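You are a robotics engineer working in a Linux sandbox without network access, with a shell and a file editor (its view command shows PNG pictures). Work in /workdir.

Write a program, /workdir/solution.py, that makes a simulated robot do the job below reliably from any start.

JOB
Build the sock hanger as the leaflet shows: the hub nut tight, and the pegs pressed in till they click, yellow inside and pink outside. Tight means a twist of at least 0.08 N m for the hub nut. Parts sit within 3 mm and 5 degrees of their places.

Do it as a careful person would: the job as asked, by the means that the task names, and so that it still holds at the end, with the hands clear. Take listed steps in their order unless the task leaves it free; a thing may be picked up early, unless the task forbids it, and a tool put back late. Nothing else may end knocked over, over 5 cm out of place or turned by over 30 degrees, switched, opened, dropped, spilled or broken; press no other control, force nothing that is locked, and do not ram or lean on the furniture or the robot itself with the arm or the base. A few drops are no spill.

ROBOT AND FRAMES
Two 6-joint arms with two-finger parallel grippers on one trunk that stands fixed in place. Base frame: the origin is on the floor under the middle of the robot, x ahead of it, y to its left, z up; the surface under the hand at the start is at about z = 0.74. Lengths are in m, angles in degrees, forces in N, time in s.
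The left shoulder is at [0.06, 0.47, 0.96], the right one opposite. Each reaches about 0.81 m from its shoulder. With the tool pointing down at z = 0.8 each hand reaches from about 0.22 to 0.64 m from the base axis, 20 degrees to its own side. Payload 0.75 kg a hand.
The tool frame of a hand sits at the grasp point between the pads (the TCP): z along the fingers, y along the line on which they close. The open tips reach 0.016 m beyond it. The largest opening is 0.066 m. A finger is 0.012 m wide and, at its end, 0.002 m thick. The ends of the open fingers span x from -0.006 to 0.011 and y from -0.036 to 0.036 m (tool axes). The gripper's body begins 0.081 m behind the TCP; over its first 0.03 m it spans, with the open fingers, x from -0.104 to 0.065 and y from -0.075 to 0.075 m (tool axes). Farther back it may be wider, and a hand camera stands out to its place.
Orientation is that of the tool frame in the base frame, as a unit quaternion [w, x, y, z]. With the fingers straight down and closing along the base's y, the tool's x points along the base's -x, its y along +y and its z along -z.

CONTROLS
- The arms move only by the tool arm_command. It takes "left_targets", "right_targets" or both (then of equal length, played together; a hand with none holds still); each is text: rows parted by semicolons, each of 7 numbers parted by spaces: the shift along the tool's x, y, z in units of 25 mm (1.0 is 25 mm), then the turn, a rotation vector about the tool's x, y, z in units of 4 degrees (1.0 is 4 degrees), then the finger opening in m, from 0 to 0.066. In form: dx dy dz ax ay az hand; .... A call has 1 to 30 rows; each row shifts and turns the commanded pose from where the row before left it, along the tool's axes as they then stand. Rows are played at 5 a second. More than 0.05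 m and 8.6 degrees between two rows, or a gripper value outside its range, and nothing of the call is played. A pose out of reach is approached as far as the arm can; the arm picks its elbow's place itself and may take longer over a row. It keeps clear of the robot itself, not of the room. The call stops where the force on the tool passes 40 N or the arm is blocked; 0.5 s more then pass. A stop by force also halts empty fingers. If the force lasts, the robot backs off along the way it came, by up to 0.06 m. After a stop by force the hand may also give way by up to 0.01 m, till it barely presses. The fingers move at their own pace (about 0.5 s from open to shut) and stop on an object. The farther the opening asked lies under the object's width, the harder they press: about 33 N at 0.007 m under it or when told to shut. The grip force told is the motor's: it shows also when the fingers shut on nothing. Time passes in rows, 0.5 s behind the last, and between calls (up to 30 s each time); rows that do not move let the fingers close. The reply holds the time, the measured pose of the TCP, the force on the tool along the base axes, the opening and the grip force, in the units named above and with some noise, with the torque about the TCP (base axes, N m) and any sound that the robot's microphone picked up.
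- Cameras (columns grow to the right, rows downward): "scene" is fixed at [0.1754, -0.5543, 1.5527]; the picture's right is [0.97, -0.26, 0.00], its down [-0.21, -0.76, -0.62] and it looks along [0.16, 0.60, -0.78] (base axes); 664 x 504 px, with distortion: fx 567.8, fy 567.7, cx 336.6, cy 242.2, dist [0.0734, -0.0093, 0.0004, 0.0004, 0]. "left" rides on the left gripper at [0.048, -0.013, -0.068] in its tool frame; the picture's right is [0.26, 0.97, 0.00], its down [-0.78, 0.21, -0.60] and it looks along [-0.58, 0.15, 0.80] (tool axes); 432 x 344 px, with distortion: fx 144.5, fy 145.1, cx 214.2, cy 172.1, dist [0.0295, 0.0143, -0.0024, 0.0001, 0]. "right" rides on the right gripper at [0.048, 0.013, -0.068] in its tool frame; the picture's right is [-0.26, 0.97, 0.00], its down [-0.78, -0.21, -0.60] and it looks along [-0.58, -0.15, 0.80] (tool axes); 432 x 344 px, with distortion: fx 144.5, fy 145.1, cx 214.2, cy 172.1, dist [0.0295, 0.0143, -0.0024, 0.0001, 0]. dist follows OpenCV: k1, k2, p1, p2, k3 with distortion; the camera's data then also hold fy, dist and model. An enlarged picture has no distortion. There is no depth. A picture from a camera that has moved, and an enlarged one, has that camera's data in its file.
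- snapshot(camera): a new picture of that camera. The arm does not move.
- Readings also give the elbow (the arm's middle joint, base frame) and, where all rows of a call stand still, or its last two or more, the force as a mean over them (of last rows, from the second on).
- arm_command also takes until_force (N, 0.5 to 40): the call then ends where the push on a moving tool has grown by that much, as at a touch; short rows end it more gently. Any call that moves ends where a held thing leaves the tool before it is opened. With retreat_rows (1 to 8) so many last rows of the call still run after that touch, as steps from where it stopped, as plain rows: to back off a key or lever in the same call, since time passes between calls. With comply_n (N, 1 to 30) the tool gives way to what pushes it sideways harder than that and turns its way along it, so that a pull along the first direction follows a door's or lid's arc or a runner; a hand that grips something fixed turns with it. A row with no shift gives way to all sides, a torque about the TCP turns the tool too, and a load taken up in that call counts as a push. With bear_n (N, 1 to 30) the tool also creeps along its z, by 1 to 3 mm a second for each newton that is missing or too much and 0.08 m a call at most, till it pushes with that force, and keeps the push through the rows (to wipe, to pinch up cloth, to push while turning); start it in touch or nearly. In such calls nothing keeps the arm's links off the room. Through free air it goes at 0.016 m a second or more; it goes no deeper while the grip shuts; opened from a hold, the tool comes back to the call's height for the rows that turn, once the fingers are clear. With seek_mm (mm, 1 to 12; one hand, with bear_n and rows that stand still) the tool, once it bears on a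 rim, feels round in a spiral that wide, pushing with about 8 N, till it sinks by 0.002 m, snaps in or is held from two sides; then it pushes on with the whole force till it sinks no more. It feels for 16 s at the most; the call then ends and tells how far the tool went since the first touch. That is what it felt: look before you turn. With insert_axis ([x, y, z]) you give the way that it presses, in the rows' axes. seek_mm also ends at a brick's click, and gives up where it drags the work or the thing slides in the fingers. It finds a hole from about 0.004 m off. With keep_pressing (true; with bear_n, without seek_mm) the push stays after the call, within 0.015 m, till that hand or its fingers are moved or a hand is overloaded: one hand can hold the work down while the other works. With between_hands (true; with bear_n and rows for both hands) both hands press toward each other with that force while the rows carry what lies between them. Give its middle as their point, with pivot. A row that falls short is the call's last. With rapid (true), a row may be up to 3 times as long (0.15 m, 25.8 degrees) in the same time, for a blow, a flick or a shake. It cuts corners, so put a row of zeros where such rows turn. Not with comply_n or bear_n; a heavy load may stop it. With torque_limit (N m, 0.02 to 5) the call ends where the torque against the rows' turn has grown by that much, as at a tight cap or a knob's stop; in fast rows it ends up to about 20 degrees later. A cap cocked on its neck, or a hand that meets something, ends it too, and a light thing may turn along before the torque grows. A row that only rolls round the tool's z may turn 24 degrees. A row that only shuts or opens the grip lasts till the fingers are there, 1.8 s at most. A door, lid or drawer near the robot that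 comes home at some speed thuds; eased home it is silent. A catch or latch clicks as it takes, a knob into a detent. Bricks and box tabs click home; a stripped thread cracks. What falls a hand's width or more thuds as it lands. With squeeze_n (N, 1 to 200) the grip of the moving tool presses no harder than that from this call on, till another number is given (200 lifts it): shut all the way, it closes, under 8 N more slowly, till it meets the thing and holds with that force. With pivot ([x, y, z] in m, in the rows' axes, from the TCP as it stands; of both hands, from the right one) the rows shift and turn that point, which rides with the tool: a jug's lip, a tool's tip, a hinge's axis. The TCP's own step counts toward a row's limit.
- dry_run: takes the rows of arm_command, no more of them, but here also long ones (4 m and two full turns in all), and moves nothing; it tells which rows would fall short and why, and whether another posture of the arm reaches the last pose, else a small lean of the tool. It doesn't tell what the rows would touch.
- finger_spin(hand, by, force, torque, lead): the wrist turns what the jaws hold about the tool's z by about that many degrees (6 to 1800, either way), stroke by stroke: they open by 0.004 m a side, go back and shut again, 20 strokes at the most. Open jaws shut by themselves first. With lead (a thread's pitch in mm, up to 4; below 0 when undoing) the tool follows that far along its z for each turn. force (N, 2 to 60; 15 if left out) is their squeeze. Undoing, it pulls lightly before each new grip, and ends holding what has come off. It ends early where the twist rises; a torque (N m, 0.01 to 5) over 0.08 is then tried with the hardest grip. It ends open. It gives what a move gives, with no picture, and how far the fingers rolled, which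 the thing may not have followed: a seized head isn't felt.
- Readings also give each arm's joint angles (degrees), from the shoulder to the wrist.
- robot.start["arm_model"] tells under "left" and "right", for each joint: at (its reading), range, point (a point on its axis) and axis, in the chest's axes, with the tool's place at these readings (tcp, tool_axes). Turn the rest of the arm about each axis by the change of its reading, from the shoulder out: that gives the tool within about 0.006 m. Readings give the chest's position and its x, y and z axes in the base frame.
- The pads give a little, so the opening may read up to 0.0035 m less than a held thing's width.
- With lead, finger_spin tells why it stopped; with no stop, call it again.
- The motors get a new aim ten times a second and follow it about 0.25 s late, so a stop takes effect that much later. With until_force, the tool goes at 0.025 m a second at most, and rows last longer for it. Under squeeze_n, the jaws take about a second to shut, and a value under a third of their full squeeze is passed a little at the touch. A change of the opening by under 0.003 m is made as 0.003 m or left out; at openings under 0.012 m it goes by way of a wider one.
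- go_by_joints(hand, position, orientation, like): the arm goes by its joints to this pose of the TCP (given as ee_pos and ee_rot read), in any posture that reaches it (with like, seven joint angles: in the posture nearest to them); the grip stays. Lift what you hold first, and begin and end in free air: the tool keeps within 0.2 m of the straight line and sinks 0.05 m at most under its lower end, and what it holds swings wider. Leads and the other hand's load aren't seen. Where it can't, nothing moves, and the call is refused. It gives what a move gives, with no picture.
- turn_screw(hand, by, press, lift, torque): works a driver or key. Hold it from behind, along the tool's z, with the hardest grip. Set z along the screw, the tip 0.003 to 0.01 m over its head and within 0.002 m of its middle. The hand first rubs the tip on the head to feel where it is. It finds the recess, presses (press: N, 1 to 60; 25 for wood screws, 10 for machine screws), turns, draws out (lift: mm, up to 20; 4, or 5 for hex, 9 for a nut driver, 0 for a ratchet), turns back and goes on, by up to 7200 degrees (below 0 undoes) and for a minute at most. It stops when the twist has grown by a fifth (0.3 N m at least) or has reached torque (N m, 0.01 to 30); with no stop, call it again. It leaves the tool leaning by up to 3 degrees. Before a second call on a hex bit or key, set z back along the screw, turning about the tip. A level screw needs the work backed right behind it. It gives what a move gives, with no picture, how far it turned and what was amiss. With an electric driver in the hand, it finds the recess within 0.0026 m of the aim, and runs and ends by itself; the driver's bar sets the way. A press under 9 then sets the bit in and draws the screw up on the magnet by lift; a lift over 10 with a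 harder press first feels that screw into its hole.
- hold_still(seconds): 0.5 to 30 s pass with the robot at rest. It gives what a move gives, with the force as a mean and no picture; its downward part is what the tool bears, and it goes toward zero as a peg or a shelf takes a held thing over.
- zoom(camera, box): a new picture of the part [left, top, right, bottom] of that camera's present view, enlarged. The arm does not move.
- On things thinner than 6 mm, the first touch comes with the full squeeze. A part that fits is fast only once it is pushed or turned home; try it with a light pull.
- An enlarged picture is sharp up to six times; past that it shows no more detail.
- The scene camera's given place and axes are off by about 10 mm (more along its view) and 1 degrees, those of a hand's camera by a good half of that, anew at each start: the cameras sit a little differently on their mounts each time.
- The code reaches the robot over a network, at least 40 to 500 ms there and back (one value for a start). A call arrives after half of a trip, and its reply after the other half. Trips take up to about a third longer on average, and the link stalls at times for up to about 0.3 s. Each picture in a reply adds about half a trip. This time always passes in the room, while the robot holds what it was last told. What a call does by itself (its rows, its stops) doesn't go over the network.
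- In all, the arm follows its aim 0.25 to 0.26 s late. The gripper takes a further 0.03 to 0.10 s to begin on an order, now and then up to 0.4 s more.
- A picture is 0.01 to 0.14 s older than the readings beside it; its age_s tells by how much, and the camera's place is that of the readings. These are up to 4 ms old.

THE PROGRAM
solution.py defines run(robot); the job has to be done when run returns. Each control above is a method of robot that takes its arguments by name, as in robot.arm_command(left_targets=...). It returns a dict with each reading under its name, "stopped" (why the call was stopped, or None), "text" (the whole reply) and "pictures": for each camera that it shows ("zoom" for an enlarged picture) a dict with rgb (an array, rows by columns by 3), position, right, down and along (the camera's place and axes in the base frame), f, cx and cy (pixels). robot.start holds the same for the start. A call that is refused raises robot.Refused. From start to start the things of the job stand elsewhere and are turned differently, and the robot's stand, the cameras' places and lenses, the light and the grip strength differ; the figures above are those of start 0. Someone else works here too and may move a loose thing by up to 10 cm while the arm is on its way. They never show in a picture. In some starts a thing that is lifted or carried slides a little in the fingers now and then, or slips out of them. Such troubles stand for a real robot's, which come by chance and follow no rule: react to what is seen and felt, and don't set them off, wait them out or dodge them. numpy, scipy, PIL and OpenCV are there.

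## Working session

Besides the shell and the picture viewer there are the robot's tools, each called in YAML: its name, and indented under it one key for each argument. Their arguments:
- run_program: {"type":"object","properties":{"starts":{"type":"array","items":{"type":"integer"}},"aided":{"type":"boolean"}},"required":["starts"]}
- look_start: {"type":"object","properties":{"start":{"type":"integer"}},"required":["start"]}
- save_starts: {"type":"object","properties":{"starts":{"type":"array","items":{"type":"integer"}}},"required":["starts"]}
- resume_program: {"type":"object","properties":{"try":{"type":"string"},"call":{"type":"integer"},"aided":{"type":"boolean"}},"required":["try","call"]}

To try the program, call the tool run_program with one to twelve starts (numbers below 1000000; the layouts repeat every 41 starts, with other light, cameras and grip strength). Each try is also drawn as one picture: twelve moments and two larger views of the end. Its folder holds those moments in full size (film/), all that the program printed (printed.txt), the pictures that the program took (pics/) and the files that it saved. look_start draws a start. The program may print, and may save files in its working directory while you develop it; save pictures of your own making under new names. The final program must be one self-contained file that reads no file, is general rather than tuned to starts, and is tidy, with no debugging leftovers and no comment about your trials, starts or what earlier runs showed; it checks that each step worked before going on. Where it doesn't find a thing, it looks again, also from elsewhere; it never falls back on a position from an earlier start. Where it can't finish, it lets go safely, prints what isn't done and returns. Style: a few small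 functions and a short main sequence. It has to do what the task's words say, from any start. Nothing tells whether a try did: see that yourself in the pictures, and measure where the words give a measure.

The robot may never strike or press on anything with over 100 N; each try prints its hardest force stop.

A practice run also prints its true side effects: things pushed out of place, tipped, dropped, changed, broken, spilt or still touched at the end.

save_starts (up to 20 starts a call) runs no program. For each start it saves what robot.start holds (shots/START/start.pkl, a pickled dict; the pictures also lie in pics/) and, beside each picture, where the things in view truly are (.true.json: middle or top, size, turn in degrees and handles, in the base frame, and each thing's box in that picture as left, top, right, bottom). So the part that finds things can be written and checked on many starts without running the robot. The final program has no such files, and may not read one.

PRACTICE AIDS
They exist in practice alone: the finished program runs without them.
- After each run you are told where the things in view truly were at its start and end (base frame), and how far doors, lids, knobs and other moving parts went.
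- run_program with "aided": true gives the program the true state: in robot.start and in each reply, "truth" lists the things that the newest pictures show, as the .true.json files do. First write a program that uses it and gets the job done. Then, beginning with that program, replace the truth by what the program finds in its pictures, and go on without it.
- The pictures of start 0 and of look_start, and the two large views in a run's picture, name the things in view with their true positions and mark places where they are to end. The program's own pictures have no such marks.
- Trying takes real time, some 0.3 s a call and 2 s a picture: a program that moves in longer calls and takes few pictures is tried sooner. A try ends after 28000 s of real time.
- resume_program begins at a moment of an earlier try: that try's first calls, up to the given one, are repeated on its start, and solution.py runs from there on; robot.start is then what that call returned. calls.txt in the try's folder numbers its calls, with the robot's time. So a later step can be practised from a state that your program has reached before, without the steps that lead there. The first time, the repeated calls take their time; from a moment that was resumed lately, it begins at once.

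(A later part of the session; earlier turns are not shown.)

run_program:
  starts: [125,133,135,128,149,155,156,157,160,161,154,141]
  aided: true

```text
start 125: the program ran to its end; ended at 3640 s after 2140 calls; force stops 0; side effects: none; picture: runs/054_start125/film.png
truly, at the start (base frame, m): hanger hub middle [0.406, 0.101, 0.755], turned -62.0 degrees; hanger arm middle [0.307, 0.436, 0.748], turned -72.0 degrees; hanger arm middle [0.317, 0.255, 0.748], turned 163.0 degrees; hanger arm middle [0.408, 0.38, 0.748], turned -76.0 degrees; hanger arm middle [0.543, 0.231, 0.748], turned -12.0 degrees; hanger arm middle [0.486, 0.501, 0.748], turned 91.0 degrees; hanger arm middle [0.513, 0.351, 0.748], turned -85.0 degrees; yellow hanger peg middle [0.495, -0.141, 0.783], turned 5.0 degrees; pink hanger peg middle [0.503, -0.233, 0.783], turned 5.0 degrees; yellow hanger peg middle [0.396, -0.149, 0.783], turned 5.0 degrees; pink hanger peg middle [0.403, -0.241, 0.783], turned 5.0 degrees; yellow hanger peg middle [0.399, -0.195, 0.783], turned 5.0 degrees; pink hanger peg middle [0.442, -0.099, 0.783], turned 5.0 degrees; yellow hanger peg middle [0.449, -0.191, 0.783], turned 5.0 degrees; pink hanger peg middle [0.453, -0.237, 0.783], turned 5.0 degrees; yellow hanger peg middle [0.392, -0.103, 0.783], turned 5.0 degrees
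truly, at the end (base frame, m): hanger hub middle [0.527, 0.424, 0.755], turned -64.0 degrees; hanger arm middle [0.438, 0.333, 0.748], turned -123.0 degrees; hanger arm middle [0.521, 0.328, 0.748], turned -63.0 degrees; hanger arm middle [0.53, 0.472, 0.748], turned 56.0 degrees; hanger arm middle [0.567, 0.398, 0.748], turned -3.0 degrees; hanger arm middle [0.401, 0.407, 0.748], turned 177.0 degrees; hanger arm middle [0.447, 0.477, 0.748], turned 117.0 degrees; yellow hanger peg middle [0.53, 0.472, 0.783], turned 55.0 degrees; pink hanger peg middle [0.561, 0.517, 0.783], turned 56.0 degrees; yellow hanger peg middle [0.521, 0.328, 0.783], turned -64.0 degrees; pink hanger peg middle [0.346, 0.41, 0.783], turned 176.0 degrees; yellow hanger peg middle [0.447, 0.477, 0.783], turned 115.0 degrees; pink hanger peg middle [0.622, 0.395, 0.783], turned -3.0 degrees; yellow hanger peg middle [0.401, 0.407, 0.783], turned 177.0 degrees; pink hanger peg middle [0.409, 0.287, 0.783], turned -122.0 degrees; yellow hanger peg middle [0.567, 0.398, 0.783], turned -4.0 degrees
fingers left [-0.2 -3.  -3.5 -0.1 -0.8  0.5] f2
fingers right [-7.1  4.3 -7.8 -0.   0.3  0.1] f4
cpu 437 frames 521 pictures 363

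start 133: the program ran to its end; ended at 2899 s after 1915 calls; force stops 0; side effects: none; picture: runs/054_start133/film.png
truly, at the start (base frame, m): hanger hub middle [0.41, 0.077, 0.755], turned 52.0 degrees; hanger arm middle [0.331, 0.405, 0.748], turned -80.0 degrees; hanger arm middle [0.4, 0.376, 0.748], turned -85.0 degrees; hanger arm middle [0.471, 0.434, 0.748], turned -80.0 degrees; hanger arm middle [0.616, 0.15, 0.748], turned 2.0 degrees; hanger arm middle [0.531, 0.277, 0.748], turned 108.0 degrees; hanger arm middle [0.584, 0.438, 0.748], turned 18.0 degrees; yellow hanger peg middle [0.586, -0.231, 0.783], turned -32.0 degrees; pink hanger peg middle [0.537, -0.309, 0.783], turned -32.0 degrees; yellow hanger peg middle [0.501, -0.178, 0.783], turned -32.0 degrees; pink hanger peg middle [0.453, -0.256, 0.783], turned -32.0 degrees; yellow hanger peg middle [0.477, -0.217, 0.783], turned -32.0 degrees; pink hanger peg middle [0.568, -0.166, 0.783], turned -32.0 degrees; yellow hanger peg middle [0.519, -0.243, 0.783], turned -32.0 degrees; pink hanger peg middle [0.495, -0.282, 0.783], turned -32.0 degrees; yellow hanger peg middle [0.526, -0.139, 0.783], turned -32.0 degrees
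truly, at the end (base frame, m): hanger hub middle [0.517, 0.361, 0.755], turned -88.0 degrees; hanger arm middle [0.54, 0.403, 0.748], turned 33.0 degrees; hanger arm middle [0.543, 0.321, 0.748], turned -27.0 degrees; hanger arm middle [0.396, 0.398, 0.748], turned 152.0 degrees; hanger arm middle [0.467, 0.442, 0.748], turned 91.0 degrees; hanger arm middle [0.473, 0.276, 0.748], turned -88.0 degrees; hanger arm middle [0.4, 0.314, 0.748], turned -147.0 degrees; yellow hanger peg middle [0.539, 0.403, 0.783], turned -149.0 degrees; pink hanger peg middle [0.354, 0.284, 0.783], turned -148.0 degrees; yellow hanger peg middle [0.396, 0.398, 0.783], turned 149.0 degrees; pink hanger peg middle [0.585, 0.434, 0.783], turned 33.0 degrees; yellow hanger peg middle [0.473, 0.276, 0.783], turned -91.0 degrees; pink hanger peg middle [0.348, 0.424, 0.783], turned -28.0 degrees; yellow hanger peg middle [0.466, 0.442, 0.783], turned 90.0 degrees; pink hanger peg middle [0.592, 0.295, 0.784], turned -28.0 degrees; yellow hanger peg middle [0.4, 0.314, 0.783], turned 30.0 degrees
fingers left [-4.  -4.4 -8.7 -0.2 -0.6 -0.2] f2
fingers right [ 5.5  1.9  2.3  0.1 -0.2  0.2] f4
the hub is not where it was; trying again
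cpu 380 frames 473 pictures 329

start 135: the program ran to its end; ended at 2435 s after 1828 calls; force stops 0; side effects: none; picture: runs/054_start135/film.png
truly, at the start (base frame, m): hanger hub middle [0.452, -0.094, 0.755], turned -98.0 degrees; hanger arm middle [0.353, 0.181, 0.748], turned -98.0 degrees; hanger arm middle [0.229, 0.228, 0.748], turned -69.0 degrees; hanger arm middle [0.414, 0.298, 0.748], turned -87.0 degrees; hanger arm middle [0.506, 0.094, 0.748], turned 16.0 degrees; hanger arm middle [0.553, 0.285, 0.748], turned 120.0 degrees; hanger arm middle [0.469, 0.214, 0.748], turned 99.0 degrees; yellow hanger peg middle [0.335, -0.244, 0.783], turned 28.0 degrees; pink hanger peg middle [0.378, -0.325, 0.783], turned 28.0 degrees; yellow hanger peg middle [0.247, -0.291, 0.783], turned 28.0 degrees; pink hanger peg middle [0.29, -0.372, 0.783], turned 28.0 degrees; yellow hanger peg middle [0.268, -0.332, 0.783], turned 28.0 degrees; pink hanger peg middle [0.269, -0.227, 0.783], turned 28.0 degrees; yellow hanger peg middle [0.312, -0.308, 0.783], turned 28.0 degrees; pink hanger peg middle [0.334, -0.349, 0.783], turned 28.0 degrees; yellow hanger peg middle [0.225, -0.251, 0.783], turned 28.0 degrees
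truly, at the end (base frame, m): hanger hub middle [0.364, 0.247, 0.755], turned 33.0 degrees; hanger arm middle [0.316, 0.245, 0.748], turned 152.0 degrees; hanger arm middle [0.385, 0.29, 0.748], turned 94.0 degrees; hanger arm middle [0.464, 0.171, 0.748], turned -26.0 degrees; hanger arm middle [0.394, 0.124, 0.748], turned -87.0 degrees; hanger arm middle [0.321, 0.161, 0.748], turned -146.0 degrees; hanger arm middle [0.46, 0.252, 0.748], turned 32.0 degrees; yellow hanger peg middle [0.385, 0.29, 0.783], turned 94.0 degrees; pink hanger peg middle [0.513, 0.146, 0.783], turned -26.0 degrees; yellow hanger peg middle [0.464, 0.171, 0.783], turned -27.0 degrees; pink hanger peg middle [0.381, 0.345, 0.783], turned 93.0 degrees; yellow hanger peg middle [0.316, 0.245, 0.783], turned 153.0 degrees; pink hanger peg middle [0.397, 0.07, 0.783], turned -87.0 degrees; yellow hanger peg middle [0.394, 0.125, 0.783], turned -87.0 degrees; pink hanger peg middle [0.268, 0.271, 0.783], turned 153.0 degrees; yellow hanger peg middle [0.46, 0.252, 0.783], turned 32.0 degrees
fingers left [ 8.1 -4.3  8.6 -0.3 -0.4 -0.2] f2
fingers right [ 1.7  0.2  3.4  0.2 -0.5 -0.1] f4
the arm is not where it was; trying again
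cpu 324 frames 458 pictures 321

start 128: the program ran to its end; ended at 2303 s after 1803 calls; force stops 3, the hardest at 42 N; side effects: none; picture: runs/054_start128/film.png
truly, at the start (base frame, m): hanger hub middle [0.498, 0.059, 0.755], turned 0.0 degrees; hanger arm middle [0.334, 0.56, 0.748], turned 99.0 degrees; hanger arm middle [0.379, 0.394, 0.748], turned -86.0 degrees; hanger arm middle [0.465, 0.476, 0.748], turned -82.0 degrees; hanger arm middle [0.552, 0.243, 0.748], turned 171.0 degrees; hanger arm middle [0.55, 0.365, 0.748], turned 50.0 degrees; hanger arm middle [0.596, 0.544, 0.748], turned 168.0 degrees; yellow hanger peg middle [0.466, -0.142, 0.783], turned -4.0 degrees; pink hanger peg middle [0.46, -0.234, 0.783], turned -4.0 degrees; yellow hanger peg middle [0.366, -0.136, 0.783], turned -4.0 degrees; pink hanger peg middle [0.361, -0.227, 0.783], turned -4.0 degrees; yellow hanger peg middle [0.363, -0.181, 0.783], turned -4.0 degrees; pink hanger peg middle [0.419, -0.093, 0.783], turned -4.0 degrees; yellow hanger peg middle [0.413, -0.185, 0.783], turned -4.0 degrees; pink hanger peg middle [0.41, -0.231, 0.783], turned -4.0 degrees; yellow hanger peg middle [0.369, -0.09, 0.783], turned -4.0 degrees
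truly, at the end (base frame, m): hanger hub middle [0.395, 0.135, 0.755], turned 16.0 degrees; hanger arm middle [0.387, 0.009, 0.748], turned -104.0 degrees; hanger arm middle [0.488, 0.113, 0.748], turned 17.0 degrees; hanger arm middle [0.327, 0.067, 0.748], turned -165.0 degrees; hanger arm middle [0.47, 0.034, 0.748], turned -41.0 degrees; hanger arm middle [0.432, 0.168, 0.748], turned 71.0 degrees; hanger arm middle [0.352, 0.151, 0.748], turned 130.0 degrees; yellow hanger peg middle [0.488, 0.112, 0.783], turned 17.0 degrees; pink hanger peg middle [0.375, -0.044, 0.783], turned -104.0 degrees; yellow hanger peg middle [0.469, 0.034, 0.783], turned -42.0 degrees; pink hanger peg middle [0.54, 0.128, 0.783], turned 16.0 degrees; yellow hanger peg middle [0.432, 0.168, 0.783], turned 70.0 degrees; pink hanger peg middle [0.511, -0.002, 0.783], turned -42.0 degrees; yellow hanger peg middle [0.352, 0.151, 0.783], turned 131.0 degrees; pink hanger peg middle [0.45, 0.22, 0.783], turned 72.0 degrees; yellow hanger peg middle [0.327, 0.067, 0.783], turned -166.0 degrees
fingers right [ 4.1 -4.6  0.9  0.  -0.1  0.1] f4
a part slipped out of the fingers; trying again
a part did not stay in its seat; trying again
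no pink peg is left in the board; trying again
no pink peg is left in the board; trying again
no pink peg is left in the board; trying again
no pink peg is left in the board; trying again
no pink peg is left in the board; trying again
no pink peg is left in the board; trying again
no pink peg is left in the board; trying again
Not finished: no pink peg is left in the board. Left: 0 arms to seat, 0 nut to tighten, 0 yellow and 1 pink pegs to press in.
cpu 316 frames 484 pictures 319

start 149: the program ran to its end; ended at 2792 s after 1929 calls; force stops 0; side effects: none; picture: runs/054_start149/film.png
truly, at the start (base frame, m): hanger hub middle [0.577, 0.15, 0.755], turned 18.0 degrees; hanger arm middle [0.32, 0.532, 0.748], turned -102.0 degrees; hanger arm middle [0.586, 0.498, 0.748], turned 170.0 degrees; hanger arm middle [0.354, 0.209, 0.748], turned -63.0 degrees; hanger arm middle [0.465, 0.252, 0.748], turned -98.0 degrees; hanger arm middle [0.346, 0.358, 0.748], turned 158.0 degrees; hanger arm middle [0.544, 0.395, 0.748], turned -143.0 degrees; yellow hanger peg middle [0.435, 0.023, 0.783], turned -4.0 degrees; pink hanger peg middle [0.429, -0.069, 0.783], turned -4.0 degrees; yellow hanger peg middle [0.335, 0.029, 0.783], turned -4.0 degrees; pink hanger peg middle [0.329, -0.062, 0.783], turned -4.0 degrees; yellow hanger peg middle [0.332, -0.016, 0.783], turned -4.0 degrees; pink hanger peg middle [0.388, 0.072, 0.783], turned -4.0 degrees; yellow hanger peg middle [0.382, -0.02, 0.783], turned -4.0 degrees; pink hanger peg middle [0.379, -0.066, 0.783], turned -4.0 degrees; yellow hanger peg middle [0.338, 0.075, 0.783], turned -4.0 degrees
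truly, at the end (base frame, m): hanger hub middle [0.461, 0.303, 0.755], turned -60.0 degrees; hanger arm middle [0.337, 0.279, 0.748], turned 180.0 degrees; hanger arm middle [0.462, 0.207, 0.748], turned -60.0 degrees; hanger arm middle [0.378, 0.351, 0.748], turned 121.0 degrees; hanger arm middle [0.461, 0.352, 0.748], turned 61.0 degrees; hanger arm middle [0.503, 0.279, 0.748], turned 0.0 degrees; hanger arm middle [0.379, 0.207, 0.748], turned -120.0 degrees; yellow hanger peg middle [0.378, 0.351, 0.783], turned 120.0 degrees; pink hanger peg middle [0.281, 0.278, 0.783], turned -179.0 degrees; yellow hanger peg middle [0.462, 0.208, 0.783], turned -59.0 degrees; pink hanger peg middle [0.488, 0.4, 0.784], turned -119.0 degrees; yellow hanger peg middle [0.379, 0.207, 0.783], turned 60.0 degrees; pink hanger peg middle [0.558, 0.279, 0.783], turned 0.0 degrees; yellow hanger peg middle [0.337, 0.279, 0.784], turned -1.0 degrees; pink hanger peg middle [0.35, 0.397, 0.783], turned -60.0 degrees; yellow hanger peg middle [0.503, 0.279, 0.783], turned 0.0 degrees
fingers left [ 2.  -0.2 -0.9 -0.2 -0.3  0. ] f2
fingers right [ 1.2 -2.9  5.5 -0.  -0.3 -0.3] f4
the nut is not where it was; trying again
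the peg board is not where it was; trying again
the peg board is not where it was; trying again
the peg board is not where it was; trying again
cpu 346 frames 472 pictures 341

start 155: the program ran to its end; ended at 2492 s after 1900 calls; force stops 0; side effects: none; picture: runs/054_start155/film.png
truly, at the start (base frame, m): hanger hub middle [0.642, -0.188, 0.755], turned -67.0 degrees; hanger arm middle [0.251, 0.303, 0.748], turned -71.0 degrees; hanger arm middle [0.401, 0.374, 0.748], turned 27.0 degrees; hanger arm middle [0.505, 0.397, 0.748], turned 104.0 degrees; hanger arm middle [0.48, 0.23, 0.748], turned 177.0 degrees; hanger arm middle [0.311, 0.26, 0.748], turned -90.0 degrees; hanger arm middle [0.352, 0.501, 0.748], turned 99.0 degrees; yellow hanger peg middle [0.348, -0.173, 0.783], turned -14.0 degrees; pink hanger peg middle [0.326, -0.262, 0.783], turned -14.0 degrees; yellow hanger peg middle [0.251, -0.149, 0.783], turned -14.0 degrees; pink hanger peg middle [0.229, -0.238, 0.783], turned -14.0 degrees; yellow hanger peg middle [0.24, -0.194, 0.783], turned -14.0 degrees; pink hanger peg middle [0.311, -0.116, 0.783], turned -14.0 degrees; yellow hanger peg middle [0.289, -0.206, 0.783], turned -14.0 degrees; pink hanger peg middle [0.278, -0.25, 0.783], turned -14.0 degrees; yellow hanger peg middle [0.262, -0.104, 0.783], turned -14.0 degrees
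truly, at the end (base frame, m): hanger hub middle [0.357, 0.244, 0.755], turned 47.0 degrees; hanger arm middle [0.473, 0.193, 0.748], turned -13.0 degrees; hanger arm middle [0.311, 0.231, 0.748], turned 166.0 degrees; hanger arm middle [0.448, 0.272, 0.748], turned 46.0 degrees; hanger arm middle [0.334, 0.152, 0.748], turned -134.0 degrees; hanger arm middle [0.368, 0.291, 0.748], turned 106.0 degrees; hanger arm middle [0.416, 0.132, 0.748], turned -72.0 degrees; yellow hanger peg middle [0.334, 0.152, 0.783], turned -135.0 degrees; pink hanger peg middle [0.432, 0.08, 0.783], turned -72.0 degrees; yellow hanger peg middle [0.448, 0.272, 0.783], turned 46.0 degrees; pink hanger peg middle [0.526, 0.181, 0.783], turned 166.0 degrees; yellow hanger peg middle [0.368, 0.291, 0.783], turned 106.0 degrees; pink hanger peg middle [0.353, 0.344, 0.783], turned 105.0 degrees; yellow hanger peg middle [0.416, 0.132, 0.783], turned -73.0 degrees; pink hanger peg middle [0.486, 0.312, 0.783], turned 46.0 degrees; yellow hanger peg middle [0.472, 0.193, 0.783], turned -13.0 degrees
fingers left [ 4.5  3.7  0.2  0.1 -0.6  0.3] f2
fingers right [ 0.4 -2.8  1.1 -0.2 -0.4 -0.5] f4
a part slipped out of the fingers; trying again
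cpu 376 frames 480 pictures 323

start 156: the program ran to its end; ended at 3571 s after 2125 calls; force stops 0; side effects: none; picture: runs/054_start156/film.png
truly, at the start (base frame, m): hanger hub middle [0.338, 0.209, 0.755], turned -84.0 degrees; hanger arm middle [0.261, 0.348, 0.748], turned 6.0 degrees; hanger arm middle [0.255, 0.439, 0.748], turned -46.0 degrees; hanger arm middle [0.449, 0.332, 0.748], turned -177.0 degrees; hanger arm middle [0.352, 0.512, 0.748], turned -106.0 degrees; hanger arm middle [0.417, 0.506, 0.748], turned -85.0 degrees; hanger arm middle [0.584, 0.494, 0.748], turned -177.0 degrees; yellow hanger peg middle [0.377, -0.106, 0.783], turned -27.0 degrees; pink hanger peg middle [0.335, -0.188, 0.783], turned -27.0 degrees; yellow hanger peg middle [0.288, -0.061, 0.783], turned -27.0 degrees; pink hanger peg middle [0.246, -0.143, 0.783], turned -27.0 degrees; yellow hanger peg middle [0.267, -0.102, 0.783], turned -27.0 degrees; pink hanger peg middle [0.354, -0.042, 0.783], turned -27.0 degrees; yellow hanger peg middle [0.312, -0.124, 0.783], turned -27.0 degrees; pink hanger peg middle [0.291, -0.165, 0.783], turned -27.0 degrees; yellow hanger peg middle [0.309, -0.02, 0.783], turned -27.0 degrees
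truly, at the end (base frame, m): hanger hub middle [0.408, 0.165, 0.755], turned -163.0 degrees; hanger arm middle [0.473, 0.235, 0.748], turned 18.0 degrees; hanger arm middle [0.376, 0.129, 0.748], turned -103.0 degrees; hanger arm middle [0.455, 0.154, 0.748], turned -42.0 degrees; hanger arm middle [0.412, 0.291, 0.748], turned 77.0 degrees; hanger arm middle [0.315, 0.184, 0.748], turned -161.0 degrees; hanger arm middle [0.332, 0.265, 0.748], turned 138.0 degrees; yellow hanger peg middle [0.376, 0.129, 0.783], turned -104.0 degrees; pink hanger peg middle [0.525, 0.252, 0.783], turned 18.0 degrees; yellow hanger peg middle [0.412, 0.291, 0.783], turned 77.0 degrees; pink hanger peg middle [0.425, 0.344, 0.783], turned 76.0 degrees; yellow hanger peg middle [0.332, 0.265, 0.783], turned 136.0 degrees; pink hanger peg middle [0.496, 0.117, 0.783], turned 138.0 degrees; yellow hanger peg middle [0.315, 0.184, 0.783], turned -163.0 degrees; pink hanger peg middle [0.291, 0.302, 0.783], turned 137.0 degrees; yellow hanger peg middle [0.473, 0.235, 0.783], turned 18.0 degrees
fingers left [-0.4 -8.4  4.5 -0.6 -0.8 -0.4] f2
fingers right [-2.4 -6.2 12.3 -0.3  0.  -0.9] f4
cpu 401 frames 510 pictures 341

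start 157: the program ran to its end; ended at 2617 s after 1713 calls; force stops 0; side effects: none; picture: runs/054_start157/film.png
truly, at the start (base frame, m): hanger hub middle [0.435, 0.167, 0.755], turned -27.0 degrees; hanger arm middle [0.269, 0.125, 0.748], turned -33.0 degrees; hanger arm middle [0.543, 0.299, 0.748], turned -89.0 degrees; hanger arm middle [0.289, 0.472, 0.748], turned 102.0 degrees; hanger arm middle [0.359, 0.432, 0.748], turned 92.0 degrees; hanger arm middle [0.451, 0.337, 0.748], turned -144.0 degrees; hanger arm middle [0.223, 0.235, 0.748], turned -152.0 degrees; yellow hanger peg middle [0.351, -0.219, 0.783], turned -15.0 degrees; pink hanger peg middle [0.326, -0.308, 0.783], turned -15.0 degrees; yellow hanger peg middle [0.254, -0.192, 0.783], turned -15.0 degrees; pink hanger peg middle [0.23, -0.281, 0.783], turned -15.0 degrees; yellow hanger peg middle [0.242, -0.237, 0.783], turned -15.0 degrees; pink hanger peg middle [0.315, -0.161, 0.783], turned -15.0 degrees; yellow hanger peg middle [0.29, -0.25, 0.783], turned -15.0 degrees; pink hanger peg middle [0.278, -0.294, 0.783], turned -15.0 degrees; yellow hanger peg middle [0.266, -0.148, 0.783], turned -15.0 degrees
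truly, at the end (base frame, m): hanger hub middle [0.414, 0.251, 0.755], turned -29.0 degrees; hanger arm middle [0.393, 0.127, 0.748], turned -89.0 degrees; hanger arm middle [0.318, 0.249, 0.748], turned 151.0 degrees; hanger arm middle [0.39, 0.293, 0.748], turned 90.0 degrees; hanger arm middle [0.32, 0.167, 0.748], turned -149.0 degrees; hanger arm middle [0.465, 0.17, 0.748], turned -29.0 degrees; hanger arm middle [0.463, 0.252, 0.748], turned 31.0 degrees; yellow hanger peg middle [0.393, 0.127, 0.783], turned -89.0 degrees; pink hanger peg middle [0.509, 0.28, 0.783], turned 30.0 degrees; yellow hanger peg middle [0.319, 0.249, 0.783], turned 151.0 degrees; pink hanger peg middle [0.513, 0.144, 0.783], turned -29.0 degrees; yellow hanger peg middle [0.39, 0.292, 0.783], turned 90.0 degrees; pink hanger peg middle [0.273, 0.139, 0.783], turned -150.0 degrees; yellow hanger peg middle [0.462, 0.252, 0.783], turned 31.0 degrees; pink hanger peg middle [0.39, 0.347, 0.783], turned 90.0 degrees; yellow hanger peg middle [0.464, 0.17, 0.783], turned -29.0 degrees
fingers left [ 3.4  1.6  1.6 -0.4 -0.5 -0.3] f2
fingers right [-12.9  -4.1  -4.5  -0.2   0.2  -0.1] f4
cpu 330 frames 456 pictures 311

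start 160: the program ran to its end; ended at 2555 s after 1679 calls; force stops 0; side effects: none; picture: runs/054_start160/film.png
truly, at the start (base frame, m): hanger hub middle [0.473, -0.077, 0.755], turned 46.0 degrees; hanger arm middle [0.238, 0.266, 0.748], turned -85.0 degrees; hanger arm middle [0.295, 0.138, 0.748], turned -104.0 degrees; hanger arm middle [0.375, 0.106, 0.748], turned 100.0 degrees; hanger arm middle [0.375, 0.323, 0.748], turned -82.0 degrees; hanger arm middle [0.505, 0.148, 0.748], turned 87.0 degrees; hanger arm middle [0.529, 0.294, 0.748], turned -40.0 degrees; yellow hanger peg middle [0.337, -0.309, 0.783], turned -4.0 degrees; pink hanger peg middle [0.33, -0.4, 0.783], turned -4.0 degrees; yellow hanger peg middle [0.237, -0.301, 0.783], turned -4.0 degrees; pink hanger peg middle [0.23, -0.393, 0.783], turned -4.0 degrees; yellow hanger peg middle [0.234, -0.347, 0.783], turned -4.0 degrees; pink hanger peg middle [0.291, -0.259, 0.783], turned -4.0 degrees; yellow hanger peg middle [0.284, -0.351, 0.783], turned -4.0 degrees; pink hanger peg middle [0.28, -0.397, 0.783], turned -4.0 degrees; yellow hanger peg middle [0.241, -0.255, 0.783], turned -4.0 degrees
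truly, at the end (base frame, m): hanger hub middle [0.41, 0.165, 0.755], turned -157.0 degrees; hanger arm middle [0.325, 0.258, 0.748], turned 143.0 degrees; hanger arm middle [0.316, 0.175, 0.748], turned -156.0 degrees; hanger arm middle [0.468, 0.241, 0.748], turned 23.0 degrees; hanger arm middle [0.383, 0.126, 0.748], turned -95.0 degrees; hanger arm middle [0.458, 0.159, 0.748], turned -37.0 degrees; hanger arm middle [0.401, 0.291, 0.748], turned 83.0 degrees; yellow hanger peg middle [0.401, 0.291, 0.783], turned 84.0 degrees; pink hanger peg middle [0.502, 0.126, 0.783], turned -38.0 degrees; yellow hanger peg middle [0.383, 0.126, 0.783], turned -96.0 degrees; pink hanger peg middle [0.266, 0.153, 0.783], turned -156.0 degrees; yellow hanger peg middle [0.458, 0.159, 0.783], turned -39.0 degrees; pink hanger peg middle [0.408, 0.345, 0.783], turned 84.0 degrees; yellow hanger peg middle [0.316, 0.175, 0.783], turned -157.0 degrees; pink hanger peg middle [0.518, 0.262, 0.783], turned 22.0 degrees; yellow hanger peg middle [0.468, 0.241, 0.783], turned 23.0 degrees
fingers left [ 4.7  2.1  2.1 -0.1 -0.4 -0. ] f2
fingers right [-1.9  3.5 -0.7  0.1 -0.4  0.2] f4
cpu 309 frames 438 pictures 306

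start 161: the program ran to its end; ended at 2255 s after 1685 calls; force stops 0; side effects: none; picture: runs/054_start161/film.png
truly, at the start (base frame, m): hanger hub middle [0.539, -0.12, 0.755], turned 21.0 degrees; hanger arm middle [0.45, 0.074, 0.748], turned 12.0 degrees; hanger arm middle [0.4, 0.149, 0.748], turned -174.0 degrees; hanger arm middle [0.437, 0.348, 0.748], turned -130.0 degrees; hanger arm middle [0.536, 0.426, 0.748], turned -113.0 degrees; hanger arm middle [0.533, 0.255, 0.748], turned -166.0 degrees; hanger arm middle [0.69, 0.331, 0.748], turned -79.0 degrees; yellow hanger peg middle [0.382, -0.283, 0.783], turned -6.0 degrees; pink hanger peg middle [0.372, -0.375, 0.783], turned -6.0 degrees; yellow hanger peg middle [0.283, -0.273, 0.783], turned -6.0 degrees; pink hanger peg middle [0.273, -0.364, 0.783], turned -6.0 degrees; yellow hanger peg middle [0.278, -0.318, 0.783], turned -6.0 degrees; pink hanger peg middle [0.338, -0.232, 0.783], turned -6.0 degrees; yellow hanger peg middle [0.328, -0.324, 0.783], turned -6.0 degrees; pink hanger peg middle [0.323, -0.369, 0.783], turned -6.0 degrees; yellow hanger peg middle [0.288, -0.227, 0.783], turned -6.0 degrees
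truly, at the end (base frame, m): hanger hub middle [0.36, 0.256, 0.755], turned 57.0 degrees; hanger arm middle [0.438, 0.157, 0.748], turned -62.0 degrees; hanger arm middle [0.355, 0.16, 0.748], turned -122.0 degrees; hanger arm middle [0.317, 0.233, 0.748], turned 179.0 degrees; hanger arm middle [0.444, 0.3, 0.748], turned 58.0 degrees; hanger arm middle [0.483, 0.228, 0.748], turned -1.0 degrees; hanger arm middle [0.569, 0.439, 0.748], turned -40.0 degrees; yellow hanger peg middle [0.382, -0.283, 0.783], turned -6.0 degrees; pink hanger peg middle [0.372, -0.375, 0.783], turned -6.0 degrees; yellow hanger peg middle [0.283, -0.273, 0.783], turned -6.0 degrees; pink hanger peg middle [0.273, -0.364, 0.783], turned -6.0 degrees; yellow hanger peg middle [0.278, -0.318, 0.783], turned -6.0 degrees; pink hanger peg middle [0.338, -0.232, 0.783], turned -6.0 degrees; yellow hanger peg middle [0.328, -0.324, 0.783], turned -6.0 degrees; pink hanger peg middle [0.323, -0.369, 0.783], turned -6.0 degrees; yellow hanger peg middle [0.288, -0.227, 0.783], turned -6.0 degrees
fingers left [-4.1  4.7  1.   0.2  0.1  0.6] f2
fingers right [ 0.9 -1.2 -3.7 -0.  -0.8 -0.1] f4
a part slipped out of the fingers; trying again
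the arm does not get within reach; trying again
the arm does not get within reach; trying again
the arm does not get within reach; trying again
the arm does not get within reach; trying again
the arm does not get within reach; trying again
the arm does not get within reach; trying again
Not finished: the arm does not get within reach. Left: 1 arms to seat, 1 nut to tighten, 6 yellow and 6 pink pegs to press in.
cpu 145 frames 697 pictures 314

start 154: the program ran to its end; ended at 2980 s after 1931 calls; force stops 0; side effects: none; picture: runs/054_start154/film.png
truly, at the start (base frame, m): hanger hub middle [0.563, 0.011, 0.755], turned -94.0 degrees; hanger arm middle [0.449, 0.221, 0.748], turned -125.0 degrees; hanger arm middle [0.42, 0.365, 0.748], turned 119.0 degrees; hanger arm middle [0.63, 0.398, 0.748], turned -35.0 degrees; hanger arm middle [0.487, 0.363, 0.748], turned -94.0 degrees; hanger arm middle [0.647, 0.202, 0.748], turned -96.0 degrees; hanger arm middle [0.569, 0.175, 0.748], turned -74.0 degrees; yellow hanger peg middle [0.486, -0.226, 0.783], turned -5.0 degrees; pink hanger peg middle [0.477, -0.318, 0.783], turned -5.0 degrees; yellow hanger peg middle [0.386, -0.217, 0.783], turned -5.0 degrees; pink hanger peg middle [0.377, -0.308, 0.783], turned -5.0 degrees; yellow hanger peg middle [0.382, -0.262, 0.783], turned -5.0 degrees; pink hanger peg middle [0.44, -0.176, 0.783], turned -5.0 degrees; yellow hanger peg middle [0.431, -0.267, 0.783], turned -5.0 degrees; pink hanger peg middle [0.427, -0.313, 0.783], turned -5.0 degrees; yellow hanger peg middle [0.39, -0.171, 0.783], turned -5.0 degrees
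truly, at the end (base frame, m): hanger hub middle [0.47, 0.289, 0.755], turned -172.0 degrees; hanger arm middle [0.515, 0.271, 0.748], turned -51.0 degrees; hanger arm middle [0.412, 0.401, 0.748], turned 129.0 degrees; hanger arm middle [0.546, 0.347, 0.748], turned 7.0 degrees; hanger arm middle [0.494, 0.413, 0.748], turned 68.0 degrees; hanger arm middle [0.433, 0.259, 0.748], turned -111.0 degrees; hanger arm middle [0.381, 0.323, 0.748], turned -171.0 degrees; yellow hanger peg middle [0.433, 0.259, 0.783], turned -111.0 degrees; pink hanger peg middle [0.55, 0.228, 0.783], turned -51.0 degrees; yellow hanger peg middle [0.494, 0.413, 0.783], turned 69.0 degrees; pink hanger peg middle [0.6, 0.354, 0.783], turned 6.0 degrees; yellow hanger peg middle [0.381, 0.323, 0.783], turned -172.0 degrees; pink hanger peg middle [0.377, 0.443, 0.784], turned 128.0 degrees; yellow hanger peg middle [0.515, 0.271, 0.783], turned -50.0 degrees; pink hanger peg middle [0.515, 0.464, 0.783], turned 67.0 degrees; yellow hanger peg middle [0.545, 0.347, 0.783], turned 6.0 degrees
fingers left [ 2.1  1.2  3.8  0.1 -0.5  0.5] f2
fingers right [ 2.6 -6.8 -3.4 -0.2 -0.6 -0.1] f4
cpu 419 frames 523 pictures 347

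start 141: the program ran to its end; ended at 2532 s after 1820 calls; force stops 0; side effects: none; picture: runs/054_start141/film.png
truly, at the start (base frame, m): hanger hub middle [0.458, -0.005, 0.755], turned 164.0 degrees; hanger arm middle [0.281, 0.357, 0.748], turned -83.0 degrees; hanger arm middle [0.298, 0.212, 0.748], turned -66.0 degrees; hanger arm middle [0.549, 0.446, 0.748], turned -7.0 degrees; hanger arm middle [0.463, 0.187, 0.748], turned -114.0 degrees; hanger arm middle [0.714, 0.305, 0.748], turned -62.0 degrees; hanger arm middle [0.382, 0.368, 0.748], turned -140.0 degrees; yellow hanger peg middle [0.475, -0.201, 0.783], turned 26.0 degrees; pink hanger peg middle [0.515, -0.284, 0.783], turned 26.0 degrees; yellow hanger peg middle [0.385, -0.245, 0.783], turned 26.0 degrees; pink hanger peg middle [0.425, -0.327, 0.783], turned 26.0 degrees; yellow hanger peg middle [0.405, -0.286, 0.783], turned 26.0 degrees; pink hanger peg middle [0.41, -0.181, 0.783], turned 26.0 degrees; yellow hanger peg middle [0.45, -0.264, 0.783], turned 26.0 degrees; pink hanger peg middle [0.47, -0.306, 0.783], turned 26.0 degrees; yellow hanger peg middle [0.365, -0.203, 0.783], turned 26.0 degrees
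truly, at the end (base frame, m): hanger hub middle [0.535, 0.282, 0.755], turned -171.0 degrees; hanger arm middle [0.609, 0.342, 0.748], turned 9.0 degrees; hanger arm middle [0.475, 0.393, 0.748], turned 129.0 degrees; hanger arm middle [0.56, 0.405, 0.748], turned 66.0 degrees; hanger arm middle [0.577, 0.262, 0.748], turned -55.0 degrees; hanger arm middle [0.326, 0.037, 0.748], turned -61.0 degrees; hanger arm middle [0.497, 0.251, 0.748], turned -112.0 degrees; yellow hanger peg middle [0.475, -0.201, 0.783], turned 26.0 degrees; pink hanger peg middle [0.515, -0.284, 0.783], turned 26.0 degrees; yellow hanger peg middle [0.385, -0.245, 0.783], turned 26.0 degrees; pink hanger peg middle [0.425, -0.327, 0.783], turned 26.0 degrees; yellow hanger peg middle [0.405, -0.286, 0.783], turned 26.0 degrees; pink hanger peg middle [0.41, -0.181, 0.783], turned 26.0 degrees; yellow hanger peg middle [0.45, -0.264, 0.783], turned 26.0 degrees; pink hanger peg middle [0.47, -0.306, 0.783], turned 26.0 degrees; yellow hanger peg middle [0.365, -0.203, 0.783], turned 26.0 degrees
fingers right [ 7.5 -1.7 10.  -0.1 -0.6 -0.1] f4
a part slipped out of the fingers; trying again
an arm was not lying on its feet; trying again
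the arm does not get within reach; trying again
the arm does not get within reach; trying again
the arm does not get within reach; trying again
the arm does not get within reach; trying again
the arm does not get within reach; trying again
the arm does not get within reach; trying again
the arm does not get within reach; trying again
Not finished: the arm does not get within reach. Left: 1 arms to seat, 1 nut to tighten, 6 yellow and 6 pink pegs to press in.
cpu 182 frames 801 pictures 347
```

```bash
cd /workdir; grep -n "slipped" -B14 -A60 runs/054_start161/log.txt | cut -c1-230 | head -150
```

```text
79-  leave f162 t612 q0.82 part 0.85 teal False [ 0.  -0.   0.   0.   0.   1.4]
80-== seat_arm call 454 t612
81- inspect arm f172 t628 [679.6 348.8] True q0.91 left [691.  331.7 739. ] -79 (0, array([0., 0.]), 0)
82-   plan None calls 0 cpu 0.0 [680.2 385.7] (25, 999)
83-   follow left arm f173 True q0.88 [ 2.   0.6  0.7 -0.2]
84-  hover f174 t643 left arm q0.84 lean 24 stretch 558 off [-0.3 -2.2  0.2]
85-  take f174 t650 left arm [680.5 384.3 739.6] q0.84 gap 10.9 lean 24 [0.5 1.3 1. ]
86-  set_down f174 t657 [-2.8  2.8 -2.3  0.8  0.3  0.5] F11
87-  put f174 t664 [592.5 447.6 739. ] -120 height 48
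88- inspect arm f184 t671 [565. 400.] True q0.94 left [575.8 396.6 738.3] -117 (0, array([0., 0.]), 0)
89-   follow left arm f185 True q0.92 [ 0.   1.7 -1.  -0.1]
90-  hover f186 t686 left arm q0.90 lean 0 stretch 530 off [ 1.9 -2.3  2.9]
91-  take f186 t695 left arm [601.9 444.1 737.1] q0.90 gap 10.9 lean 0 [ 2.1 -2.  -2.5]
92-   >> 700.6 ['stopped in row 24 (left hand): the held thing left the tool; the commanded pose is now the measured one']
93:a part slipped out of the fingers; trying again
94-== seat_arm call 515 t703
95- inspect hub f189 t713 [400.  229.3] True q0.84 left [399.9 229.4 736.7] 147 [2.1 2.4 1.1 1.3 1.4]
96- inspect arm f199 t730 [390.5 354.9] True q0.96 left [414.6 367.1 738.1] 25 (180, array([0., 0.]), 0)
97-   plan None calls 0 cpu 0.0 [364.7 343.9] (25, 999)
98-   follow left arm f200 True q0.96 [-0.4 -1.2  0.3 -0.1]
99-  hover f201 t743 left arm q0.93 lean 0 stretch 401 off [ 0.1  0.1 -1. ]
100-  take f201 t751 left arm [364.8 343.  738.4] q0.93 gap 10.9 lean 0 [0.  0.6 1. ]
101-  set_down f201 t756 [ 2.7 -1.1  0.4 -0.2 -0.6 -0.2] F19
102-  put f201 t765 [330.8 414.6 738.1] -10 height 48
103- inspect arm f211 t770 [385. 405.] True q0.83 left [387.3 404.  738.3] -10 (180, array([0., 0.]), 0)
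104-   plan None calls 0 cpu 0.0 [333.1 413.5] (25, 999)
105-   follow left arm f212 True q0.85 [ 0.3 -1.  -0.2 -0.1]
106-  hover f213 t783 left arm q0.93 lean 0 stretch 375 off [ 2.6  0.6 -0.1]
107-  take f213 t791 left arm [333.5 412.9 738.3] q0.93 gap 10.9 lean 0 [ 2.2  1.5 -0.1]
108-  set_down f213 t796 [ 2.4  0.4 -0.8 -0.1 -0.2  0.3] F10
109-  put f213 t804 [335.  415.  738.3] 0 height 48
110- inspect arm f223 t809 [390. 415.] True q0.92 left [397.5 416.3 738. ] 1 (180, array([0., 0.]), 0)
111-   plan None calls 0 cpu 0.0 [342.5 415.7] (25, 999)
112-   follow left arm f224 True q0.91 [ 0.5 -1.1  0.5 -0.2]
113-  hover f225 t822 left arm q0.91 lean 0 stretch 381 off [ 1.   0.5 -0.4]
114-  take f225 t830 left arm [343.3 414.9 738.5] q0.91 gap 10.9 lean 0 [0.7 0.6 0.5]
115-  set_down f225 t834 [-0.3  0.2 -0.5  0.1  0.1  0.1] F12
116-  put f225 t843 [340.8 415.4 738. ] 10 height 48
117- inspect arm f235 t848 [395. 425.] True q0.88 left [395.6 426.4 737.9] 10 (180, array([0., 0.]), 0)
118-   plan None calls 0 cpu 0.0 [341.5 416.6] (25, 999)
119-   follow left arm f236 True q0.97 [ 0.3 -1.3  0.5 -0. ]
120-  hover f237 t861 left arm q0.92 lean 0 stretch 377 off [ 0.6 -0.3  0.5]
121-  take f237 t869 left arm [342.1 415.6 738.6] q0.92 gap 10.9 lean 0 [1.  0.6 0. ]
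122-  set_down f237 t874 [-0.6  0.1 -0.3 -0.1 -0.1  0.2] F14
123-  put f237 t882 [343.3 406.2 737.9] 20 height 48
124- inspect arm f247 t887 [395. 425.] True q0.95 left [399.  426.2 738.3] 21 (180, array([0., 0.]), 0)
125-   plan None calls 0 cpu 0.0 [347.7 406.4] (25, 999)
126-   follow left arm f248 True q0.93 [-0.2 -1.2  0.5 -0.1]
127-  hover f249 t900 left arm q0.93 lean 0 stretch 379 off [ 0.9  0.3 -0.1]
128-  take f249 t909 left arm [348.2 405.5 738.8] q0.93 gap 10.9 lean 0 [ 1.   0.6 -0.2]
129-  set_down f249 t913 [ 3.9 -1.8 -1.2 -0.3 -0.7 -0.2] F6
130-  put f249 t922 [348.3 406.2 738.3] 20 height 48
131- inspect arm f259 t927 [400. 425.] True q0.95 left [404.9 425.7 738. ] 21 (180, array([0., 0.]), 0)
132-the arm does not get within reach; trying again
133-== seat_arm call 693 t927
134- inspect hub f262 t934 [399.9 229.4] True q0.83 left [400.2 229.6 736.9] 147 [2.1 2.4 1.1 1.2 1.4]
135- inspect arm f272 t951 [377.1 413.5] True q0.95 left [404.7 426.1 737.9] 21 (180, array([0., 0.]), 0)
136-   plan None calls 0 cpu 0.0 [353.3 406.7] (25, 999)
137-   follow left arm f273 True q0.90 [-0.1 -1.8  0.5 -0. ]
138-  hover f274 t965 left arm q0.93 lean 0 stretch 384 off [-0.3  0.2  0.3]
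139-  take f274 t972 left arm [353.8 405.2 738.6] q0.93 gap 10.9 lean 0 [-0.7  0.8 -0. ]
140-  set_down f274 t978 [ 2.7  0.6 -0.8  0.2 -0.6 -0.2] F8
141-  put f274 t988 [350.8 439.6 737.9] -10 height 48
142- inspect arm f284 t993 [405. 430.] True q0.90 left [406.2 431.5 738.1] -10 (180, array([0., 0.]), 0)
143-   plan None calls 0 cpu 0.0 [352. 441.] (25, 999)
144-   follow left arm f285 True q0.85 [ 0.3 -1.3  0.3 -0.1]
145-  hover f286 t1006 left arm q0.89 lean 0 stretch 387 off [ 1.1  1.4 -1.8]
146-  take f286 t1014 left arm [352.2 440.  738.5] q0.89 gap 10.9 lean 0 [1.3 0.3 1.6]
147-  set_down f286 t1020 [ 1.7  2.  -2.4  0.1 -0.2 -0.1] F23
148-  put f286 t1027 [367.4 467.5 738.1] -30 height 48
149- inspect arm f296 t1032 [415. 440.] True q0.96 left [424.9 441.3 737.9] -30 (180, array([0., 0.]), 0)
150-   plan None calls 0 cpu 0.0 [377.2 468.7] (25, 999)
151-   follow left arm f297 True q0.84 [ 0.6 -0.9  0.1 -0.1]
152-  hover f298 t1046 left arm q0.95 lean 0 stretch 399 off [ 0.1 -1.1 -0.2]
153-  take f298 t1053 left arm [377.4 467.3 738.5] q0.95 gap 10.9 lean 0 [0.1 0.2 0.4]
```

```bash
cd /workdir; diff -r dev/src_052 src; grep -n "slipped" -B6 -A45 runs/054_start141/log.txt | cut -c1-260 | head -90
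```

```text
diff -r dev/src_052/c_hand.py src/c_hand.py
5c5,6
< BODY = np.array([(x, y, 97) for x in np.linspace(-104, 65, 5) for y in np.linspace(-75, 75, 5)] + [(48, 0, 72)])
---
> RAIL = [(x, y, 95) for x in (-30, 0, 30) for y in range(-75, 76, 25)]
> BODY = np.vstack([RAIL, box(-104, -65, 30, 97, 97), box(42, 62, 20, 76, 92)])
86c87
<     def leaned(self, T, lean):
---
>     def leaned(self, T, lean, swerve=0):
88c89
<         return frame(rot(rot([0, 0, self.bearing(T) * (lean > 0)]) @ [0, -lean, 0]) @ T[:3, :3], T[:3, 3])
---
>         return frame(rot(rot([0, 0, self.bearing(T) * (lean > 0) + swerve]) @ [0, -lean, 0]) @ T[:3, :3], T[:3, 3])
diff -r dev/src_052/f_handling.py src/f_handling.py
4,5c4,6
< # the leans that may be added to them, and the force with which it is pressed in.
< Hold = namedtuple('Hold', 'opening width hover grips leans push', defaults=((0,), 0))
---
> # the leans that may be added to them, each with its swerve to the side, and the force with which it is pressed in.
> UPRIGHT = [(0, 0)]
> Hold = namedtuple('Hold', 'opening width hover grips leans push', defaults=(UPRIGHT, 0))
9c10,11
< LEANS = (0, 8, 16, 24, 32, 40, 46, -10, -20, -30, -40)
---
> LEANS = [(lean, 0) for lean in (0, 8, 12, 16, 20, 24, 32, 40, 46, -10, -20, -30, -40)]
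> LEANS += itertools.product((16, 22, 28, 36, 44), (-40, -20, 20, 40))
16c18,19
< TOPS = {**dict.fromkeys(ROLLS, [(x, 0, 15.5) for x in (0, 55, 110)]), HUB: ring(37, 15.6, n=6), NUT: ring(27, 4, n=8)}
---
> TOPS = {**dict.fromkeys(ROLLS, [(x, 0, 15.5) for x in (0, 55, 110)]), HUB: ring(37, 15.6, n=6),
>         NUT: np.vstack([ring(27, 4, n=8), ring(10, 19, n=4)])}
46,47c49,50
<     for hand, (i, start), grip, lean in itertools.product(hands, enumerate(starts), hold.grips, hold.leans):
<         T = hand.leaned(start @ grip @ pose(z=6), lean) @ pose(z=-6)
---
>     for hand, (i, start), grip, (lean, swerve) in itertools.product(hands, enumerate(starts), hold.grips, hold.leans):
>         T = hand.leaned(start @ grip @ pose(z=6), lean, swerve) @ pose(z=-6)
55c58,59
<                 options.append((cost + first + last + 60 * aslant + norm(lean_of(T)), Plan(hand, i, inv(start) @ T, k)))
---
>                 posture = 60 * aslant + norm(lean_of(T)) + abs(swerve) / 2
>                 options.append((cost + first + last + posture, Plan(hand, i, inv(start) @ T, k)))
142,143c146,149
<     between = np.maximum(*(hand.toil(GRID) for hand in table.hands)) + table.crowding(thing, thing.radius())
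<     for spots in (spots, table.spots(thing, between)):
---
>     between = np.maximum(*(hand.toil(GRID) for hand in table.hands)) + (STAND + 45 - GRID[..., 0]).clip(0)
>     handover = table.spots(thing, between + table.crowding(thing, thing.radius()))
>     there = norm((min(handover, key=lambda spot: spot[0])[1] - thing.pose)[:2, 3]) < 30
>     for spots, limits in ((spots, (35, 60)), (spots, (90, 90)) if there else (handover, (35, 60))):
145c151
<         choice = plan(table, free, HOLDS[part.shape], [thing.where(part)], goals, (35, 60), thing)
---
>         choice = plan(table, free, HOLDS[part.shape], [thing.where(part)], goals, limits, thing)
diff -r dev/src_052/g_job.py src/g_job.py
76c76
<         hold = HOLDS[part.shape]._replace(grips=grips, leans=[0])
---
>         hold = HOLDS[part.shape]._replace(grips=grips, leans=UPRIGHT)
60-  put f107 t488 [517.1 475.4 742.9] -140 height 48
61- inspect arm f117 t494 [475. 440.] True q0.97 left [479.8 433.9 741. ] -133 (0, array([0., 0.]), 0)
62-   follow left arm f118 True q0.91 [ 0.2 -0.9 -1.1  0.2]
63-  hover f119 t510 left arm q0.82 lean 0 stretch 436 off [0.4 0.4 0.2]
64-  take f119 t518 left arm [516.7 475.2 740. ] q0.82 gap 10.9 lean 0 [0.  0.4 0.1]
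65-   >> 521.6 ['stopped in row 10 (left hand): the held thing left the tool; the commanded pose is now the measured one']
66:a part slipped out of the fingers; trying again
67-== seat_arm call 375 t525
68- inspect hub f122 t531 [527.6 328.1] True q0.85 left [527.3 327.8 741.6] -80 [-3.9 -3.1 -0.6]
69- inspect arm f140 t548 [496.3 371.5] True q0.90 left [490.7 393.6 750.8] -83 (180, array([-10.2,   2. ]), 13)
70-   follow left arm f141 True q0.94 [-0.5  1.2  0.7  0.4]
71-  hover f142 t564 left arm q0.84 lean 0 stretch 441 off [ 1.1 -0.4  7.2]
72-  take f142 t572 left arm [485.8 448.4 741.7] q0.84 gap 10.9 lean 0 [-1.5  0.5 -0.2]
73-  set_down f142 t584 [ 2.7  7.8 -8.1 -0.7 -0.4 -0.3] F9
74-  roll_over f142 t593 [('hanger arm', array([281., 357., 748.]), -83.0, 0), ('hanger arm', array([298., 212., 748.]), -66.0, 0), ('hanger arm', array([560., 406., 748.]), 66.0, 0), ('hanger arm', array([577., 263., 748.]), -55.0, 0), ('hanger arm', array([3
75-an arm was not lying on its feet; trying again
76-== seat_arm call 422 t593
77- inspect hub f145 t601 [527.3 327.8] True q0.90 left [526.8 327.5 741.4] -79 [-4.3 -3.6 -1. ]
78- inspect arm f155 t619 [277.3 347.2] True q0.90 left [281.1 354.3 740.3] -81 (0, array([0., 0.]), 0)
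79-   follow left arm f156 True q0.93 [-2.4 -0.3 -0.5  0.4]
80-  hover f157 t631 left arm q0.84 lean 0 stretch 384 off [-0.1  1.3 -2. ]
81-  take f157 t638 left arm [273.  411.7 739.4] q0.84 gap 10.9 lean 0 [-0.4  0.7  2.3]
82-   follow left hub f158 True q0.93 [ 0.8  0.2 -0.9 -0.4]
83-  compare f160 t645 [-0.2 -2.  64.2] q0.83 0.86 F0 [-0.7  5.   2.3]
84-  compare f162 t650 [ 4.4  2.4 25.5] q0.91 0.84 F2 [-1.   5.1  3.3]
85-  compare f164 t655 [-0.2 -0.7  6.8] q0.89 0.88 F1 [-0.9  5.1  3.3]
86-  compare f166 t658 [-0.1 -0.2 -0.3] q0.86 0.82 F5 [-1.   4.8  3.2]
87- inspect hub f169 t673 [528.2 327.5] True q0.88 left [527.3 327.8 740.2] -80 [-3.2 -2.4 -0.4  0.6]
88-  leave f169 t673 q0.88 part 0.87 teal False [0.  0.  0.  0.  0.  0.6]
89-== seat_arm call 481 t673
90- inspect arm f179 t691 [290.3 222.1] True q0.91 left [298.7 209.4 740.2] -65 (0, array([0., 0.]), 0)
91-   follow left arm f180 True q0.90 [-1.4 -0.6 -0.3  0.4]
92-  hover f181 t703 left arm q0.87 lean 0 stretch 360 off [0.5 0.4 0.4]
93-  take f181 t711 left arm [274.3 260.9 740.1] q0.87 gap 10.9 lean 0 [ 0.3  0.9 -0. ]
94-   follow left hub f182 True q0.92 [ 0.7 -2.4  1.2  0.7]
95-  compare f184 t721 [-5.8  7.6 61.3] q0.90 0.88 F1 [0.5 0.7 0.2]
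96-  compare f186 t726 [-2.3 -6.6 25.7] q0.86 0.88 F2 [0.4 0.4 0.3]
97-  compare f188 t730 [-0.3 -0.2  6.6] q0.87 0.90 F2 [0.4 0.8 0.6]
98-  compare f191 t734 [-0.4  0.2 -0.7] q0.82 0.86 F6 [ 0.3 -0.2 -0.1]
99- inspect hub f194 t752 [529.2 331.1] True q0.89 left [527.1 327.8 740.2] -80 [-3.3 -2.4 -0.4  0.6  0. ]
100-  leave f194 t752 q0.89 part 0.92 teal False [ 0. -0.  0.  0.  0.  0.]
101-== seat_arm call 537 t752
102- inspect arm f204 t770 [342.7 -63.5] True q0.92 left [366.3 -67.9 740.9] -20 (180, array([0., 0.]), 0)
103-   plan None calls 0 cpu 0.0 [314.7 -49. ] (25, 999)
104- inspect arm f214 t783 [366.3 -67.9] True q0.88 right [370.7 -73.4 740.3] -23 (180, array([0., 0.]), 0)
105-   follow right arm f215 True q0.87 [-2.9  1.3 -0.9 -0.1]
106-  hover f216 t798 right arm q0.75 lean 0 stretch 520 off [-0.6 -1.7 -0.5]
107-  take f216 t806 right arm [317.8 -50.6 740.1] q0.75 gap 10.9 lean 0 [0.4 1.7 1.4]
108-  set_down f216 t816 [-3.  -0.3 -1.3 -0.1  0.3 -0. ] F12
109-  put f216 t823 [342.5  77.6 740.9] -120 height 115
110- inspect arm f226 t834 [315.  30.] True q0.95 left [311.6  38.3 739.7] -117 (180, array([0., 0.]), 0)
111-   plan None calls 0 cpu 0.0 [336.6  87.3] (25, 999)
```

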